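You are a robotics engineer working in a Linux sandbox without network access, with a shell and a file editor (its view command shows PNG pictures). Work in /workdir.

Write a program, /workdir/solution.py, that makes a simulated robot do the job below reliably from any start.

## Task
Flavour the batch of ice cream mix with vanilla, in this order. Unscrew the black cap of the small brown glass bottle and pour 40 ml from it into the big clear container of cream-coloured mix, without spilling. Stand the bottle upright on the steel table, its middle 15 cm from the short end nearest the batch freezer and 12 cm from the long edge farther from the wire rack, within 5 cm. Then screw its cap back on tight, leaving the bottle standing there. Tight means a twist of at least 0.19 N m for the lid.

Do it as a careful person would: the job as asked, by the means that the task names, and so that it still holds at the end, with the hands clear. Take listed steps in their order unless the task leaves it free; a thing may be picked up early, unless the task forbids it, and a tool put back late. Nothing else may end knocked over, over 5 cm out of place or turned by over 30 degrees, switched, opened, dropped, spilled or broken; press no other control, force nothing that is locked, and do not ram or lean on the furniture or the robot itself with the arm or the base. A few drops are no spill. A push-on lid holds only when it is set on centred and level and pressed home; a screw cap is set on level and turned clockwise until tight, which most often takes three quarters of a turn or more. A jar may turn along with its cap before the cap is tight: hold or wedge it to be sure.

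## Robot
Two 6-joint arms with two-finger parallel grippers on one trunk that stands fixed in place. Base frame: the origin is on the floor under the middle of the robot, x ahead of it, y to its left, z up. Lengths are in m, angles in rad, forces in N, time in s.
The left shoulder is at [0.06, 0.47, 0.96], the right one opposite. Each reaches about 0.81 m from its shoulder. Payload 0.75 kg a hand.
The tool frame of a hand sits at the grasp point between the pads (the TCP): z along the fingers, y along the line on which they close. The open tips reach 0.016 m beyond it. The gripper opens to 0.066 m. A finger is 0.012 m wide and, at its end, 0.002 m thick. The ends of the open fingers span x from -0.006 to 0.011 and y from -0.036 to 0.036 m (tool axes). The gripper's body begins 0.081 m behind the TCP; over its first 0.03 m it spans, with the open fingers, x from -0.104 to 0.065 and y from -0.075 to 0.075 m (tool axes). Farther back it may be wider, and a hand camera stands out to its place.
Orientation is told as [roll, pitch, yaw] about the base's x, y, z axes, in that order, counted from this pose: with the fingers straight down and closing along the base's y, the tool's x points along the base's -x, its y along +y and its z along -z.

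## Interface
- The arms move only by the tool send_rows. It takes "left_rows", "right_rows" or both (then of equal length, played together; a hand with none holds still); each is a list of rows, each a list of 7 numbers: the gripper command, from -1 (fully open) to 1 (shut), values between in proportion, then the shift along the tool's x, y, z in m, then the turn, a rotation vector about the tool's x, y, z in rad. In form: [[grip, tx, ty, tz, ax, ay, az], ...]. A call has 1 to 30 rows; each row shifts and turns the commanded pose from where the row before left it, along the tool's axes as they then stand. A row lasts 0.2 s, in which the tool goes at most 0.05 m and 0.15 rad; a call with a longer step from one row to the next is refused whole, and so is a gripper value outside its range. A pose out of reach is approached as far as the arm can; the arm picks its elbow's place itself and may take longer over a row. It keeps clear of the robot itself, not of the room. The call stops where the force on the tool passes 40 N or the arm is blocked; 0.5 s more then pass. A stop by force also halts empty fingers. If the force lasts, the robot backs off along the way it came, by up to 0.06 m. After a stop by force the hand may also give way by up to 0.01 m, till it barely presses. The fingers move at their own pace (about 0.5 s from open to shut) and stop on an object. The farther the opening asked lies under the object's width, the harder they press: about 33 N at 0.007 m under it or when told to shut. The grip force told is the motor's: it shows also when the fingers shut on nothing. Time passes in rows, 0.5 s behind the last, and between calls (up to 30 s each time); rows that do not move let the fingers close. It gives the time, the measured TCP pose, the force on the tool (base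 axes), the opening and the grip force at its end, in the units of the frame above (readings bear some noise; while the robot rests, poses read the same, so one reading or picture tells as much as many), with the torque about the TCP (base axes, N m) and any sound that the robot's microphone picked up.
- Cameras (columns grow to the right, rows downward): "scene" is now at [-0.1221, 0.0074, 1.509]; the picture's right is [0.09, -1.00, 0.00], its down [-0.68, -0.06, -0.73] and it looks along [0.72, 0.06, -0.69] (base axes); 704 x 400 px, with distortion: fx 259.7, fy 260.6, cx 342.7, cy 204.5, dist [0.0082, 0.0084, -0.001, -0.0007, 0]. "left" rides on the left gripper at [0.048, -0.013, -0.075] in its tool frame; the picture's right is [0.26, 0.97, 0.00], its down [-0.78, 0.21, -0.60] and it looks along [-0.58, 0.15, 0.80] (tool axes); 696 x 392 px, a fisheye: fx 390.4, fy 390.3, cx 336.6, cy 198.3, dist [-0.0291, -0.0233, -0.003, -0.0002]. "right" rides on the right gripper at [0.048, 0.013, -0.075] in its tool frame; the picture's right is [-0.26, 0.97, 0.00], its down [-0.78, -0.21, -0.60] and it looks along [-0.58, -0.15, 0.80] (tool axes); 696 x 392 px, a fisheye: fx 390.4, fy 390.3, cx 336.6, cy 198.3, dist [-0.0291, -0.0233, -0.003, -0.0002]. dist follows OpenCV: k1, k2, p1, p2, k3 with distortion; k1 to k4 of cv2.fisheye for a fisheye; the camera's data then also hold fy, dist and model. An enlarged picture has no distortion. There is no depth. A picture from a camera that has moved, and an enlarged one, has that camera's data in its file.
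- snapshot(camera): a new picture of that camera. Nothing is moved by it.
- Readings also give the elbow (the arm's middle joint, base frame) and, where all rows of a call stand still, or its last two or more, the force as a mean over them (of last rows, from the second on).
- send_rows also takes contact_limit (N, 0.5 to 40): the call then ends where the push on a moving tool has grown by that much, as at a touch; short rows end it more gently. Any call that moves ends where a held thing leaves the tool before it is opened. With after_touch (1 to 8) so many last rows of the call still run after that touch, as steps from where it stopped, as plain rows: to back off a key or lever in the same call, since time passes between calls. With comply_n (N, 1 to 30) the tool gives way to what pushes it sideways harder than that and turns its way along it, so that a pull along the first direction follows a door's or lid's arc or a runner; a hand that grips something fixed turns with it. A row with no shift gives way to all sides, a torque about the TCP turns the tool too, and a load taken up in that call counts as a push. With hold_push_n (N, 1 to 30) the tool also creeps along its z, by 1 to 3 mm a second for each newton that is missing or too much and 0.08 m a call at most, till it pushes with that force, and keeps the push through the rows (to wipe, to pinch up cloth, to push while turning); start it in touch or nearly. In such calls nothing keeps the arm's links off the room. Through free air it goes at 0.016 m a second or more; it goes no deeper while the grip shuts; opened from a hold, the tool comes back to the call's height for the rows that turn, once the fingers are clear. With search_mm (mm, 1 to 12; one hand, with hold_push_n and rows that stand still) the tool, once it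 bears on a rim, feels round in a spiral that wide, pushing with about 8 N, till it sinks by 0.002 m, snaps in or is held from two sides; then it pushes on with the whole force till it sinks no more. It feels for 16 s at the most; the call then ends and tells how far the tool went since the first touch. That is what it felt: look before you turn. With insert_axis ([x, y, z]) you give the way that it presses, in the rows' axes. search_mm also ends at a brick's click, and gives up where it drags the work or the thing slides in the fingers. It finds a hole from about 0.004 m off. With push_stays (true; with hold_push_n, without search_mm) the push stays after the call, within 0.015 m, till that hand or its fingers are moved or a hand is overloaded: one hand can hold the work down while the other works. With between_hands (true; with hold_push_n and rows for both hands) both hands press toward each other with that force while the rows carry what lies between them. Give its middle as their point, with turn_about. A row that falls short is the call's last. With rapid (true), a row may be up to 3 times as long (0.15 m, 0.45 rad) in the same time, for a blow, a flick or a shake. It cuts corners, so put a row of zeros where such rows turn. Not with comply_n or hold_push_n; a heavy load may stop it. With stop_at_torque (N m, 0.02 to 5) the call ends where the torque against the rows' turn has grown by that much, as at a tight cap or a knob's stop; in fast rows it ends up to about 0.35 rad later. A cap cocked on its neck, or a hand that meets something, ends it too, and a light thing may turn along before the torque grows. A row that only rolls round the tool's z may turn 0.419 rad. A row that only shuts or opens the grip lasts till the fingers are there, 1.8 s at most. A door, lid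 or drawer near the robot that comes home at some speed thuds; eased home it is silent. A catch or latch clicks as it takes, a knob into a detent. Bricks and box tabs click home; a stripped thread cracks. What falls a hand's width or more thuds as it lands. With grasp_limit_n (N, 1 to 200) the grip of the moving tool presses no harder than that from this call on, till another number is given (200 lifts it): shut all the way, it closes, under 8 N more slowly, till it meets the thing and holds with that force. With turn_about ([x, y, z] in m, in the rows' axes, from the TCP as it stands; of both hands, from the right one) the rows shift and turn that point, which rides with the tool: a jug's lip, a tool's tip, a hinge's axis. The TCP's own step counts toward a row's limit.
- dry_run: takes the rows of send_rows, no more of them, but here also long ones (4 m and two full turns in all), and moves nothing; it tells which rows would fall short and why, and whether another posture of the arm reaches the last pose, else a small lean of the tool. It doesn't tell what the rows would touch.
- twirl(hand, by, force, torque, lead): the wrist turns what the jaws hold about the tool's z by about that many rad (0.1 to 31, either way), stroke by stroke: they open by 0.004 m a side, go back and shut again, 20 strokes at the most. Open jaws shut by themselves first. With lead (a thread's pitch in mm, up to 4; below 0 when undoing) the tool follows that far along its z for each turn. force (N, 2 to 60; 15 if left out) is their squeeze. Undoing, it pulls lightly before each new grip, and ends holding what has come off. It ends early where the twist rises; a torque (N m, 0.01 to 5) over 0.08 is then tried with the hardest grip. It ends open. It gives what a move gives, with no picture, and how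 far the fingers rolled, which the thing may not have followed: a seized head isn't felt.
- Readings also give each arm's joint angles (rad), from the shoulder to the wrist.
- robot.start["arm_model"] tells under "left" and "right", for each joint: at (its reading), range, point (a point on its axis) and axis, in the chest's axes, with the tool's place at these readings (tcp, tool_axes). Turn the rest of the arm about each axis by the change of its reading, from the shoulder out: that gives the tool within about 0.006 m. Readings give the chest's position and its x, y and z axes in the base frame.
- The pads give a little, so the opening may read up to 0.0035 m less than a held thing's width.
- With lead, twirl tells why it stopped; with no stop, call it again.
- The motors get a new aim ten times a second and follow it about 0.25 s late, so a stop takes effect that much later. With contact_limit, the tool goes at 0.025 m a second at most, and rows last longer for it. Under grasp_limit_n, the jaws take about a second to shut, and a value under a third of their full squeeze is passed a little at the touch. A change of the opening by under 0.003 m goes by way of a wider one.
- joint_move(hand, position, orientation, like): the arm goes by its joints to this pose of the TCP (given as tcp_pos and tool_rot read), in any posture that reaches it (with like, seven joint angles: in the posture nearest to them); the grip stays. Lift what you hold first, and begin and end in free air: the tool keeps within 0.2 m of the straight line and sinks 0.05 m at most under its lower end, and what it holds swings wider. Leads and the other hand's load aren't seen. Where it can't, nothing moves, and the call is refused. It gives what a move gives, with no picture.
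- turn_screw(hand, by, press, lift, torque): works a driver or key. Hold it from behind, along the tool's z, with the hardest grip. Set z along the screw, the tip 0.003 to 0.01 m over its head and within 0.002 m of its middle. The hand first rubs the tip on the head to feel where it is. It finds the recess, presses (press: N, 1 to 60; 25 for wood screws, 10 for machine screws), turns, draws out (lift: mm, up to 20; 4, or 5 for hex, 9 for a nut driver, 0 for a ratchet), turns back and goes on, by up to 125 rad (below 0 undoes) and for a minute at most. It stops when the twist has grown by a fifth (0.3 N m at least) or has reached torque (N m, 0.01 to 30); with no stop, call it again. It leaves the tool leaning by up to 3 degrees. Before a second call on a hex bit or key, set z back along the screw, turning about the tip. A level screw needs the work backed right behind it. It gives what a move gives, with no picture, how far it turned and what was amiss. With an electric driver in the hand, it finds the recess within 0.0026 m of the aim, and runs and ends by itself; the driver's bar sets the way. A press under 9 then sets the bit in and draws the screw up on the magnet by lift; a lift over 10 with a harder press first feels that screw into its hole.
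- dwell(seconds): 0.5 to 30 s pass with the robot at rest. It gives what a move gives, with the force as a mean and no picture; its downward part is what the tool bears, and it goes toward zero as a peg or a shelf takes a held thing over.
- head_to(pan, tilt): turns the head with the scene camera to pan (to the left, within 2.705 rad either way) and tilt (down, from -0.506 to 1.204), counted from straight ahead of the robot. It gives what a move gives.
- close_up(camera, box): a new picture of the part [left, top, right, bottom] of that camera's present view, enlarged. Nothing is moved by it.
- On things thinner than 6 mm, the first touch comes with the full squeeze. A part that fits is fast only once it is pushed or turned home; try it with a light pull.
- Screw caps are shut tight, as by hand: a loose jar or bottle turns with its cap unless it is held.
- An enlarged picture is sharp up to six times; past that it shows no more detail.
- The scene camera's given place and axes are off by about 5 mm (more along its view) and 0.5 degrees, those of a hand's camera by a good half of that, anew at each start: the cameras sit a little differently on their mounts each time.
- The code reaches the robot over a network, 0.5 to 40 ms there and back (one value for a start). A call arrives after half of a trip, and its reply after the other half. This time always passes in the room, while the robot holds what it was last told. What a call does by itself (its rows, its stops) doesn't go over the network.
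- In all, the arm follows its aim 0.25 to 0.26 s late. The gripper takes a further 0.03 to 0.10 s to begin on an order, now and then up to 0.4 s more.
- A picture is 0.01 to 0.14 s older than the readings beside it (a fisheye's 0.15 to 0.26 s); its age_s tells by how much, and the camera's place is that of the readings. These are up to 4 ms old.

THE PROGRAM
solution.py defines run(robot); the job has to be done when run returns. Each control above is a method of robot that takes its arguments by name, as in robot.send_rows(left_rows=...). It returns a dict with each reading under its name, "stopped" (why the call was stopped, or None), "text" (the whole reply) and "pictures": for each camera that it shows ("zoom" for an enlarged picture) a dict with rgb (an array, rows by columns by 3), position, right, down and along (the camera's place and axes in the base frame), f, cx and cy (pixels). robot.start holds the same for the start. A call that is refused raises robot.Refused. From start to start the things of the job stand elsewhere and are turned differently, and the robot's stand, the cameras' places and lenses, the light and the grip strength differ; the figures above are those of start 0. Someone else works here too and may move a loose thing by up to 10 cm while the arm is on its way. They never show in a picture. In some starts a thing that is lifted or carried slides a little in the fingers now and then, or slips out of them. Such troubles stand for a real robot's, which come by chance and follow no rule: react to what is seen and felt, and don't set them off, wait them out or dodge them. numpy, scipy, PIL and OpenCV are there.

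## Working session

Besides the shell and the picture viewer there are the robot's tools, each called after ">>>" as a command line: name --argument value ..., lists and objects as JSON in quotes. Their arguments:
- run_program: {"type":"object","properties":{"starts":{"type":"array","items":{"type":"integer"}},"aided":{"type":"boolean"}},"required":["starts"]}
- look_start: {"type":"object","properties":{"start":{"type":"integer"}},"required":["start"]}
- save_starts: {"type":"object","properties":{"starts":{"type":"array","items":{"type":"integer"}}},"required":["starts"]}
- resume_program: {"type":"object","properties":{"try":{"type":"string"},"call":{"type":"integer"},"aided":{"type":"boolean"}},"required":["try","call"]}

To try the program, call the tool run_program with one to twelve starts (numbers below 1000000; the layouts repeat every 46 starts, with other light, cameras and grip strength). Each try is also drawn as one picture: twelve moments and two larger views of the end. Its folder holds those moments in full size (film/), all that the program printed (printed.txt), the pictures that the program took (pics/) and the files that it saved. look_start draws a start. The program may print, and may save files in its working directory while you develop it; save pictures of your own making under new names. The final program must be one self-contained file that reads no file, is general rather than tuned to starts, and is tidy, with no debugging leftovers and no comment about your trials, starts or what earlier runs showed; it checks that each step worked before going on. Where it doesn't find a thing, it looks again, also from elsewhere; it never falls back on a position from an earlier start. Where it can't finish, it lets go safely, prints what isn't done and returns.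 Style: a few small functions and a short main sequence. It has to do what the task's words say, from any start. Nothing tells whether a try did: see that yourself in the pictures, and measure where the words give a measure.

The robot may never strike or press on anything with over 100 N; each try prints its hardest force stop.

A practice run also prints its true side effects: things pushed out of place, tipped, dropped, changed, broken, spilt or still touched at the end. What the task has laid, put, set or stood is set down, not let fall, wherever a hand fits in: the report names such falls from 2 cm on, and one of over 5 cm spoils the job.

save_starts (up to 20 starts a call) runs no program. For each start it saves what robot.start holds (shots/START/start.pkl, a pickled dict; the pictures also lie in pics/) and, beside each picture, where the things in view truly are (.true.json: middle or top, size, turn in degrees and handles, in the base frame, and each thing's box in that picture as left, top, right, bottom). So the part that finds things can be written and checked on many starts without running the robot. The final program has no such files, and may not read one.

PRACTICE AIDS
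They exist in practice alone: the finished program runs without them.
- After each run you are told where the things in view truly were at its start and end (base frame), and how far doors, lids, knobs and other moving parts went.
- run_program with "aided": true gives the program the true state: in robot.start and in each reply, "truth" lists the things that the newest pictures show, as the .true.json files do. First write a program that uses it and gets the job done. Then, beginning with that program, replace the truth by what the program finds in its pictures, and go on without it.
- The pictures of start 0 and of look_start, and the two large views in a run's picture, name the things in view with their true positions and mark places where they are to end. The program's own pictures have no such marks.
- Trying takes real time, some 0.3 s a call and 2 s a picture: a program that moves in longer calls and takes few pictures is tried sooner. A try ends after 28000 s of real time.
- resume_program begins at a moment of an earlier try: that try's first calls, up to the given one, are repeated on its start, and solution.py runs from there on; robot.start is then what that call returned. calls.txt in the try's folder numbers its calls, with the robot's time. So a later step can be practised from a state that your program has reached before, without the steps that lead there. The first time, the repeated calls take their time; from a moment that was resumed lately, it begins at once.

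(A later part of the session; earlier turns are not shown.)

```bash
cd /workdir && cat src/g_job.py
```

```text
# ---------------------------------------------------------------- the job

class Job:
    """What is known of the table, and the steps. Each step starts by looking, with both hands away."""

    def __init__(self, robot):
        self.robot, self.readings = robot, dict(robot.start)
        self.arms = [Arm(robot, side, self.readings) for side in ("right", "left")]
        self.worker = self.helper = self.table = self.container = self.bottle = None
        self.cap = self.full = self.level = None
        self.shape, self.tipped, self.poured, self.offset = CAPPED_BOTTLE, False, 0.0, np.zeros(3)

    def views(self):
        """Pictures from the head, each further one with the head turned otherwise."""
        yield self.robot.snapshot(camera="scene")["pictures"]["scene"]
        for pan, tilt in ((-.45, .8), (.35, .8), (0, .75)):
            self.robot.head_to(pan=pan, tilt=tilt)
            self.readings.update(self.robot.dwell(seconds=.5))
            yield self.robot.snapshot(camera="scene")["pictures"]["scene"]

    def spot(self, pic, shape, expected):
        """A thing's foot, looked for where expected and then all over; and an enlarged picture."""
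        for guess in ([expected] if expected is not None else []) + [None]:
            if guess is None:
                score, guess = find_cap(pic, self.table, self.bottle) if shape is CAP else (
                    find_bottle(pic, self.table, shape))
                if score < .25:
                    break
            zoom = enlarge(self.robot, "scene", pic, shape, guess, UP, .025)
            foot, _, seen = fit(zoom, shape, guess, UP, (.02, .02, .0005), .005)
            if seen > .5:
                return foot, zoom
        return None, None

    def locate(self, shape, expected):
        for pic in self.views():
            foot, zoom = self.spot(pic, shape, expected)
            if foot is not None:
                return foot, zoom
        raise Trouble(f"the {'cap' if shape is CAP else 'bottle'} is not to be seen standing")

    def locate_container(self):
        for pic in self.views():
            score, place = find_container(pic, self.container)
            if score > 1.1:
                self.container = place
                return pic
        raise Trouble("the container of mix is not to be seen")

    def survey(self):
        self.locate_container()
        for pic in self.views():
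            score, self.table = find_table(pic, self.container)
            if score > .6:
                goal = self.table.point(*GOAL_ON_TABLE)
                self.worker, self.helper = sorted(self.arms, key=lambda a: apart(goal, a.shoulder))
                return
        raise Trouble("the table's corner is not to be seen")

    def places(self):
        return self.table.point(*np.meshgrid(np.arange(.04, .41, .004), np.arange(.04, .24, .004))
                                ).reshape(-1, 3)

    def awkwardness(self, places):
        """How far places lie outside the clear patch where both hands can work on the bottle."""
        along, inward = self.table.coordinates(places).T
        near, far = apart(places, self.worker.shoulder), apart(places, self.helper.shoulder)
        return np.maximum([.06 - along, along - .3, .05 - inward, inward - .16, .37 - near,
                           2 * (near - .505), .52 - far, far - .745,
                           .22 - apart(places, self.container)], 0).sum(0)

    def handy_place(self, near, within):
        places = self.places()
        places = places[apart(places, near) < within]
        return places[np.argmin(self.awkwardness(places) + .1 * apart(places, near))]

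    def goal(self):
        return self.handy_place(self.table.point(*GOAL_ON_TABLE), .027)

    def cap_place(self):
        """A free place for the cap, off the worker's ways to the bottle and to its goal."""
        places, arm = self.places(), self.worker
        along, inward = self.table.coordinates(places).T
        room = [apart(places, self.container) - .2, along - .03, inward - .03,
                apart(places, self.table.point(*SOAP_ON_TABLE)) - .17,
                .53 - apart(places, arm.shoulder), apart(places, arm.shoulder) - .22]
        for foot in (self.bottle, self.goal()):
            way = foot - np.arange(0, .3, .01)[:, None] * heading(side_yaw(arm, foot))
            room += [apart(places, foot) - .125, apart(places[:, None], way).min(1) - .065]
        return places[np.min(room, 0).argmax()]

    def hold_bottle(self, arm):
        """Grip the standing bottle by its body; tells what the last look at it showed."""
        fold(arm, arm.outward(self.bottle))
        arm.swing(side_pose(arm, self.bottle + UP * .1, UP, .11), side_pose(arm, self.bottle, UP))
        pic, foot, up = close_in(arm, self.shape, self.bottle, UP,
                                 lambda *at: side_pose(arm, *at), (.11, .06, .025))
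        short = np.clip(apart(foot, arm.shoulder) - .72, 0, .008)
        arm.settle(side_pose(arm, foot, up, short), pace=.008)
        grip(arm, BOTTLE_WIDTH)
        return pic, foot, up

    def lift_bottle(self, arm):
        pic, foot, up = self.hold_bottle(arm)
        if self.shape is OPEN_BOTTLE and not self.tipped:
            self.full = self.level = read_level(pic, foot, up, .05, .095)[0]
        back = turned(-UP * arm.outward(foot))
        self.offset, arm.up = back @ (foot - self.bottle), back @ up
        arm.load = Hold(self.shape, SIDE_FOOT, SIDE_AXIS)
        arm.shift(UP * .025, .008, .008)

    def stand_bottle(self, arm, place):
        """Take the held bottle to a place, low over the table or else round by above; set it down."""
        def pose_at(point, height):
            ahead = turned(UP * arm.outward(point))
            return side_pose(arm, point + ahead @ self.offset + UP * height, ahead @ arm.up, 0, arm.load)

        if arm.pose()[0][2] > TABLE_Z + .2:
            fold(arm, arm.outward(place))
            arm.swing(unskewed(arm, pose_at(place, .07)))
        else:
            for point in np.linspace(self.bottle, place, int(apart(self.bottle, place) / .08) + 2)[1:]:
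                arm.settle(pose_at(point, .028), .015, .015)
        look_at_load(arm, .008)
        arm.settle(pose_at(place, .016), .004, .01)
        if arm.touch_down(lambda height: pose_at(place, height), .025, True) < -.025:
            raise Trouble("the bottle does not meet the table")
        self.bottle, arm.load = place, None
        arm.set_grip(OPEN)
        withdraw(arm)

    def carry_bottle(self, wrong, target):
        """Move the bottle to target() for as long as its place is wrong; returns a picture of it."""
        for _ in range(4):
            self.locate_container()
            self.bottle, zoom = self.locate(self.shape, self.bottle)
            if not wrong():
                return zoom
            spans = [apart(np.array([self.bottle, target()]), a.shoulder) for a in self.arms]
            arm = self.arms[np.argmin([max(s.max() - .66, (.42 - s.min()) / 2, 0) for s in spans])]
            self.lift_bottle(arm)
            self.stand_bottle(arm, target())
        raise Trouble("the bottle does not stay where it is put")

    def roomy_turn(self, place):
        """The hand's turn over a place that keeps its motor farthest from container and bottle."""
        turns = np.linspace(*free_turns(self.worker, place, self.container), 30)
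        motors = place + .1 * heading(self.worker.outward(place) + turns)
        room = [apart(motors, self.container) - .11, apart(motors, self.bottle) - .03,
                apart(motors, self.table.point(*SOAP_ON_TABLE)) - .04]
        return turns[np.min(room, 0).argmax()]

    def lay_cap(self):
        """Set the held cap down on a free place of the table."""
        arm, place = self.worker, self.cap_place()
        turn, up = self.roomy_turn(place), turned(UP * arm.outward(place)) @ self.top_up
        top = place + UP * (.015 + self.top_rise)
        hover(arm, place, turn)
        arm.settle(top_pose(arm, top, up, turn, .016), .004)
        if arm.touch_down(lambda height: top_pose(arm, top, up, turn, height), .025, True) < -.025:
            raise Trouble("the cap does not meet the table")
        self.cap, arm.load = place, None
        arm.set_grip(OPEN)
        withdraw(arm)

    def grip_top(self, turn):
        """Grip the standing bottle's cap, or its neck, from above."""
        arm, height = self.worker, self.shape[-1][1]
        hover(arm, self.bottle, turn)
        _, foot, up = close_in(arm, self.shape, self.bottle, UP,
                               lambda f, u, gap: top_pose(arm, f + u * height, u, turn, gap), (.06, .02))
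        arm.settle(top_pose(arm, foot + up * height, up, turn), pace=.008)
        grip(arm, CAP_WIDTH if self.shape is CAPPED_BOTTLE else 2 * MOUTH)
        self.top_up, self.top_rise = turned(-UP * arm.outward(foot)) @ up, foot[2] - TABLE_Z

    def label_error(self, zoom):
        """The turn that would take the label away from the worker, which has to see the liquid."""
        return wrap(side_yaw(self.worker, self.bottle) - label_bearing(zoom, self.bottle))

    def grip_and_turn(self, angle):
        first, last = free_turns(self.worker, self.bottle, self.container)
        self.grip_top(first if angle >= 0 else last)
        if abs(angle) > .4:
            twist(self.worker, -np.clip(angle - np.sign(angle) * .25, first - last, last - first))

    def make_handy(self):
        return self.carry_bottle(lambda: self.awkwardness(self.bottle) > .02,
                                 lambda: self.handy_place(self.bottle, 1))

    def unscrew(self):
        arm = self.worker
        if self.shape is OPEN_BOTTLE:
            return
        self.grip_and_turn(self.label_error(self.make_handy()))
        self.hold_bottle(self.helper)
        first, last = free_turns(arm, self.bottle, self.container)
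        for stroke in range(1, 10):
            regrip(arm, first)
            twist(arm, first - last, LEAD)
            if stroke * (last - first) > 4 and self.cap_comes_off():
                break
        else:
            raise Trouble("the cap does not come off")
        self.shape, arm.load = OPEN_BOTTLE, CAP_HOLD
        arm.settle(top_pose(arm, arm.pose()[0] + UP * .02, UP, last), .008)
        self.helper.set_grip(OPEN)
        withdraw(self.helper)
        self.lay_cap()

    def cap_comes_off(self):
        before = self.worker.pose()
        gap = before[0][2] - self.helper.pose()[0][2]
        self.worker.nudge((before[0] - before[1][:, 2] * .018, before[1]), .004)
        rise = self.worker.pose()[0][2] - self.helper.pose()[0][2] - gap
        if rise > .011 and self.worker.read("grip_width") > CAP_WIDTH - .005:
            return True
        self.worker.set_grip(AJAR)
        self.worker.settle(before)
        return False

    def pouring_pose(self):
        """Upright over the container, so far to one side that the mouth tips to its middle."""
        arm = self.worker
        span = apart(self.container, arm.shoulder)
        yaw = arm.outward(self.container) - arm.sign * .06 / span
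        foot = arm.shoulder * [1, 1, 0] + min(span - .015, .69) * heading(yaw) + UP * (TABLE_Z + .313)
        return side_pose(arm, foot, turned(UP * yaw) @ arm.up, 0, arm.load)

    def over_container(self):
        """Bring the held bottle upright over the container, and look that this is still there."""
        arm = self.worker
        for _ in range(5):
            self.locate_container()
            pose = self.pouring_pose()
            error = difference(arm.pose(), pose)
            if np.linalg.norm(error[:3]) < .015:
                return arm.settle((arm.pose()[0], pose[1]), .002)
            if np.linalg.norm(error[:3]) > .05:
                arm.swing((pose[0] + UP * .03, pose[1]))
            arm.settle(pose, .006)
        raise Trouble("the bottle does not get over the container")

    def gauge(self):
        """Read how much has been poured; tells the upward direction, or None after a slide."""
        arm = self.worker
        for _ in range(2):
            self.over_container()
            axis, pic = arm.load.axis, look_at_load(arm, .005)
            if has_slid(arm.load):
                return None
            if np.linalg.norm(arm.load.axis - axis) < .015:
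                break
        drop = .02 if self.tipped else .002
        self.level, up = read_level(pic, *arm.load[1:], self.level - drop, self.level + .002)
        if not self.tipped:
            self.full = self.level = (self.full + self.level) / 2
        self.poured = contents(self.full) - contents(self.level)
        return arm.pose()[1] @ up

    def tip(self, tilt, up):
        """Roll the bottle to a tilt from up, let it run and right it; tells the tilt reached."""
        arm, self.tipped = self.worker, True
        rolls = np.arange(0, 1.7, .002) * -arm.sign
        rises = turned(rolls[:, None] * UP) @ arm.load.axis @ arm.pose()[1].T @ up
        roll = rolls[np.argmin(np.abs(rises - np.cos(tilt)))]
        if twist(arm, roll + arm.sign * .15, pace=.15) or twist(arm, -arm.sign * .15, pace=.03):
            arm.settle(self.pouring_pose(), .01)
            raise Trouble("the bottle was stopped while tipping")
        self.readings.update(self.robot.dwell(seconds=3))
        reached = np.arccos(arm.pose()[1] @ arm.load.axis @ up)
        twist(arm, -roll, pace=.15)
        return reached

    def dose(self):
        """Pour in ever smaller portions, for as long as the bottle sits well in the fingers."""
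        up, lag = self.gauge(), 0.0
        for _ in range(14):
            if up is None or self.poured > ENOUGH:
                return
            left, before = contents(self.level), self.poured
            reached = self.tip(tilt_keeping(left - (DOSE - before) * .55) + lag, up)
            if self.gauge() is None:
                return
            late = reached - tilt_keeping(contents(self.level))
            lag = late if self.poured - before > 1.5 else max(lag, late) + .005
            if lag > .12:
                break
        raise Trouble("the vanilla does not run as it should")

    def pour(self):
        arm = self.worker
        for _ in range(5):
            if self.poured > ENOUGH:
                return
            if arm.load:
                self.stand_bottle(arm, self.goal())
            zoom = self.carry_bottle(lambda: not .3 < apart(self.bottle, arm.shoulder) < .68, self.goal)
            if abs(self.label_error(zoom)) > 1.1:
                self.grip_and_turn(self.label_error(self.make_handy()))
                self.let_go()
            self.lift_bottle(arm)
            fold(arm, arm.outward(self.container))
            self.dose()
        raise Trouble("the bottle keeps sliding in the fingers")

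    def stand(self):
        if self.worker.load:
            self.locate_container()
            self.stand_bottle(self.worker, self.goal())
        goal = self.table.point(*GOAL_ON_TABLE)
        self.carry_bottle(lambda: apart(self.bottle, goal) > .038 or apart(self.bottle, self.goal()) > .02,
                          self.goal)

    def take_cap(self):
        arm = self.worker
        self.cap = self.locate(CAP, self.cap)[0]
        turn, up = self.roomy_turn(self.cap), turned(UP * arm.outward(self.cap)) @ self.top_up
        hover(arm, self.cap, turn)
        _, foot, _ = close_in(arm, CAP, self.cap + UP * self.top_rise, up,
                           lambda f, _, gap: top_pose(arm, f + up * .015, up, turn, gap), (.06, .02), .01)
        arm.settle(top_pose(arm, foot + up * .015, up, turn), pace=.005)
        grip(arm, CAP_WIDTH)
        arm.load = CAP_HOLD

    def set_cap(self, turn):
        """Lower the held cap onto the neck, till it sits there and not on the rim."""
        arm = self.worker
        foot, up = self.bottle + UP * self.top_rise, turned(UP * arm.outward(self.bottle)) @ self.top_up

        def pose_at(foot, up, gap):
            position, axes = top_pose(arm, foot + up * .141, up, turn, gap)
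            return position + axes @ (CAP_HOLD.foot - arm.load.foot), axes

        arm.settle(pose_at(foot, up, .055), .01)
        look_at_load(arm, .005)
        _, foot, up = close_in(arm, OPEN_BOTTLE, foot, up, pose_at, (.055, .04))
        for _ in range(4):
            for gap in (.028, .014):
                arm.settle(pose_at(foot, up, gap), .0012, .005)
                foot = arm.look(NECK, foot, up, .003, .003)[1]
            arm.settle(pose_at(foot, up, .012), .0007, .005)
            arm.touch_down(lambda height: pose_at(foot, up, height), .01, False)
            foot = arm.look(NECK, foot, up, .003, .003)[1]
            look_at_load(arm, .003)
            if (arm.pose()[0] - pose_at(foot, up, 0)[0]) @ up < .004:
                self.shape, arm.load = CAPPED_BOTTLE, None
                return
        raise Trouble("the cap does not go onto the neck")

    def screw_on(self):
        arm = self.worker
        self.stand()
        last, first = free_turns(arm, self.bottle, self.container)
        if self.shape is OPEN_BOTTLE:
            self.take_cap()
            hover(arm, self.bottle, first)
            self.hold_bottle(self.helper)
            self.set_cap(first)
        else:
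            self.grip_top(first)
            self.hold_bottle(self.helper)
        for _ in range(8):
            if twist(arm, hand_turn(arm) - last, LEAD, .12, stop_at_torque=.25) and self.snug(first, last):
                return
            regrip(arm, first)
        raise Trouble("the cap does not get tight")

    def snug(self, first, last):
        """Turn on by small steps till the cap stands firm against the hand."""
        arm, torques = self.worker, []
        if hand_turn(arm) - last < .7:
            regrip(arm, first)
        while len(torques) < 20 and not twist(arm, .03):
            torques.append(arm.read("wrist_torque")[2])
            if min(torques[-2:]) > .45 and len(torques) > 1:
                return True
        return np.median(torques[-5:] or [0]) > .3

    def let_go(self):
        """Set down what is held, open both hands and take them away."""
        for arm in sorted(self.arms, key=lambda a: (a.load is not None, a.pose()[1][2, 2])):
            if arm.load and arm.read("grip_width") > .02:
                self.lay_cap() if arm.load.shape is CAP else self.stand_bottle(arm, self.goal())
            arm.load = None
            arm.set_grip(OPEN)
            withdraw(arm)


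def attempt(step, robot):
    """Run a step; tells what went wrong in it, if anything."""
    try:
        step()
    except (Trouble, robot.Refused) as trouble:
        return str(trouble)


def run(robot):
    job = Job(robot)
    steps = [("find the things", job.survey), ("unscrew the cap", job.unscrew),
             ("pour the vanilla", job.pour), ("stand the bottle at its place", job.stand),
             ("screw the cap on", job.screw_on)]
    attempt(job.let_go, robot)
    for number, (name, step) in enumerate(steps):
        for _ in range(4):
            trouble = attempt(step, robot)
            if not trouble:
                break
            print(f"Could not {name}: {trouble}.")
            attempt(job.let_go, robot)
        else:
            print("Not done:", ", ".join(name for name, _ in steps[number:]))
            return
    attempt(job.let_go, robot)
    print(f"Poured {job.poured:.0f} ml; the bottle stands at its place, its cap tight.")
```

```bash
cd /workdir && cat dev/debug.py dev/build.py dev/sub.py dev/load.py show; ls dev; ls
```

```text
import pickle as _pk, sys as _sys
_n=[0]; _R={}
def _f(v,n=3): return np.round(np.asarray(v,float),n).tolist()
def _t(): return '[%5.1f #%d]'%(_R['job'].readings['t'] if 'job' in _R else 0,_R.get('calls',0))
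_fit=fit
def fit(pic,shape,foot,axis,reach,lean=.06,**kw):
    r=_fit(pic,shape,foot,axis,reach,lean,**kw); _n[0]+=1
    name={id(CAP):'cap',id(OPEN_BOTTLE):'open',id(CAPPED_BOTTLE):'capped',id(NECK):'neck'}.get(id(shape),'?')
    who=_sys._getframe(1).f_code.co_name
    if who=='look': who=_sys._getframe(2).f_code.co_name
    print(_t(),'  fit',_n[0],who,name,'q %.2f'%r[2],'foot',_f(r[0],4),'d mm',_f((r[0]-foot)*1e3,1),'axis',_f(r[1]))
    im=np.ascontiguousarray(pic['rgb'][:,:,::-1]); im=(255*(im/255.)**.6).astype(np.uint8)
    for u,v in outline(pic,shape,r[0],r[1],6)[1]: cv2.circle(im,(int(round(u)),int(round(v))),1,(0,255,0),-1)
    cv2.imwrite('f%03d_%s.jpg'%(_n[0],who),im)
    _pk.dump((dict(pic,rgb=cv2.imencode('.png',pic['rgb'])[1]),name,foot,axis,reach,lean,r),open('f%03d_%s.pkl'%(_n[0],who),'wb'))
    return r
def _wrap(name,show):
    f=globals()[name]
    def g(*a,**k):
        r=f(*a,**k); print(_t(),' ',name,show(r,*a)); return r
    globals()[name]=g
_wrap('liquid_surface',lambda r,*a:'level %.4f up %s clear %.2f vol %.1f'%(r[0],_f(r[1]),r[2],contents(r[0])))
_wrap('label_bearing',lambda r,*a:'%.0f (yaw %.0f)'%(np.degrees(r),np.degrees(wrap(r+np.pi/2))))
for _name in ('find_container','find_bottle','find_cap'): _wrap(_name,lambda r,*a:'%.2f %s'%(r[0],r[1] if r[1] is None else _f(r[1])))
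_wrap('find_table',lambda r,*a:'%.2f goal %s'%(r[0],_f(r[1].point(*GOAL_ON_TABLE))))
_wrap('twist',lambda r,arm,angle,*a:'%.2f -> turn %.2f z %.4f T %.2f w %.4f %s'%(angle,hand_turn(arm),arm.pose()[0][2],arm.read('wrist_torque')[2],arm.read('grip_width'),r or ''))
_wrap('free_turns',lambda r,*a:_f(r,2))
def _meth(cls,name,show=None,enter=False):
    f=getattr(cls,name)
    def g(s,*a,**k):
        if cls is Job: _R['job']=s
        if enter: print(_t(),name.upper(),*[x.side if isinstance(x,Arm) else _f(x) if isinstance(x,np.ndarray) else '' for x in a])
        c=_R.get('calls',0); r=f(s,*a,**k)
        if show: print(_t(),' ',name,show(r,s,*a),'(%d)'%(_R.get('calls',0)-c))
        return r
    setattr(cls,name,g)
def _err(r,s,pose,*a):
    e=difference(pose,s.pose()); return '%s %s err %s %s q %s F%d'%(s.side[0],_f(pose[0]),_f(e[:3]*1e3,1),_f(np.degrees(e[3:]),1),_f(s.read('joint angles'),2),np.linalg.norm(s.read('contact_force')))
_meth(Arm,'settle',_err); _meth(Arm,'swing',_err)
_meth(Arm,'set_grip',lambda r,s,g:'%s %.1f w %.4f F %.0f'%(s.side[0],g,r,s.read('gripper_force')))
_meth(Arm,'touch_down',lambda r,s,*a:'%s %.4f at %s'%(s.side[0],r,_f(s.pose()[0],4)))
for _name in [n for n in vars(Job) if n in 'survey unscrew pour stand screw_on let_go hold_bottle lift_bottle stand_bottle grip_top lay_cap take_cap set_cap snug dose'.split()]: _meth(Job,_name,enter=True)
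_meth(Job,'tip',lambda r,s,t,u:'aim %.1f reached %.1f poured before %.1f'%(np.degrees(t),np.degrees(r),s.poured))
_nudge=Arm.nudge
def nudge(s,*a,**k):
    r=_nudge(s,*a,**k)
    if _sys._getframe(1).f_code.co_name=='touch_down': print('      down',_f(s.pose()[0],4),'lag %.4f'%(s.pose()[0]-s.ordered)[2],'F',s.read('contact_force'))
    return r
Arm.nudge=nudge
_meth(Job,'cap_comes_off',lambda r,s:r)
_meth(Job,'cap_place',lambda r,s:_f(r))
class _Spy:
    def __init__(s,robot): s._r=robot
    def __getattr__(s,name):
        f=getattr(s._r,name)
        if name in('start','Refused'): return f
        def g(*a,**k):
            _R['calls']=_R.get('calls',0)+1
            try: r=f(*a,**k)
            except s._r.Refused as e:
                print(_t(),'  REFUSED',name,e); raise
            if r.get('stopped'): print(_t(),'  STOPPED',name,r['stopped'])
            for key in r:
                if 'sound' in key or 'hear' in key:
                    if r[key]: print(_t(),'  SOUND',r[key])
            if k.get('camera')=='scene' and name=='snapshot':
                for t in r.get('truth',[]):
                    if t['name'] in('lid','vanilla extract bottle','clear mix container') and t['centre'][2]<1.45 and not(t['name']=='lid' and t['centre'][2]==1.183):
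                        print('        TRUE',t['name'][:7],t['centre'],'yaw',t['yaw'],'tilt',t['tilt'])
            return r
        return g
_run=run
def run(robot): _run(_Spy(robot))
import glob,sys
parts=sorted(glob.glob('/workdir/src/[a-z]*.py'), key=lambda p:p.split('/')[-1].replace('_','0',1))
def source(): return ''.join(open(p).read() for p in parts)
if __name__=='__main__':
    s=source()
    for extra in sys.argv[1:]: s+='\n\n'+open(f'/workdir/dev/{extra}.py').read()
    open('/workdir/solution.py','w').write(s); print([p.split('/')[-1] for p in parts], s.count('\n'),'lines')
def sub(path,*pairs):
    path='/workdir/'+path; s=open(path).read()
    for a,b in zip(pairs[::2],pairs[1::2]):
        assert s.count(a)>=1,(path,a)
        s=s.replace(a,b)
    open(path,'w').write(s)
def between(path,a,b,new):
    path='/workdir/'+path; s=open(path).read(); i=s.index(a); j=s.index(b,i+1) if b else len(s)
    open(path,'w').write(s[:i]+new+s[j:])
import sys,pickle,glob,os
sys.path.insert(0,'/workdir/dev')
import build
exec(build.source())
SH={'cap':CAP,'open':OPEN_BOTTLE,'capped':CAPPED_BOTTLE,'neck':NECK}
def load(path):
    pic,name,foot,axis,reach,lean,r=pickle.load(open(path,'rb'))
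    pic=dict(pic,rgb=cv2.imdecode(pic['rgb'],1))
    return pic,name,foot,axis,reach,lean,r
def f(run,n): return glob.glob('/workdir/runs/%s*/f%03d_*.pkl'%(run,n))[0]
def gam(rgb,g=.55): return (255*(np.ascontiguousarray(rgb[:,:,::-1])/255.)**g).astype(np.uint8)
#!/bin/bash
# show RUN [grep pattern]
cut -c1-175 /workdir/runs/$1*/printed.txt | grep -v "TRUE clear" | grep -E "${2:-.}"
__pycache__
build.py
corners.py
debug.py
layouts.pkl
layouts.py
lib.py
load.py
mont.py
offs.npy
rect.py
sub.py
tfit.py
tlabel.py
tscene.py
ttab.py
vis.py
x_res.py
x_search.py
x_spill.py
x_time.py
dev
last
par
pics
runs
shots
show
solution.py
src
start0
t1.py
t2.py
t3.py
tab.py
```

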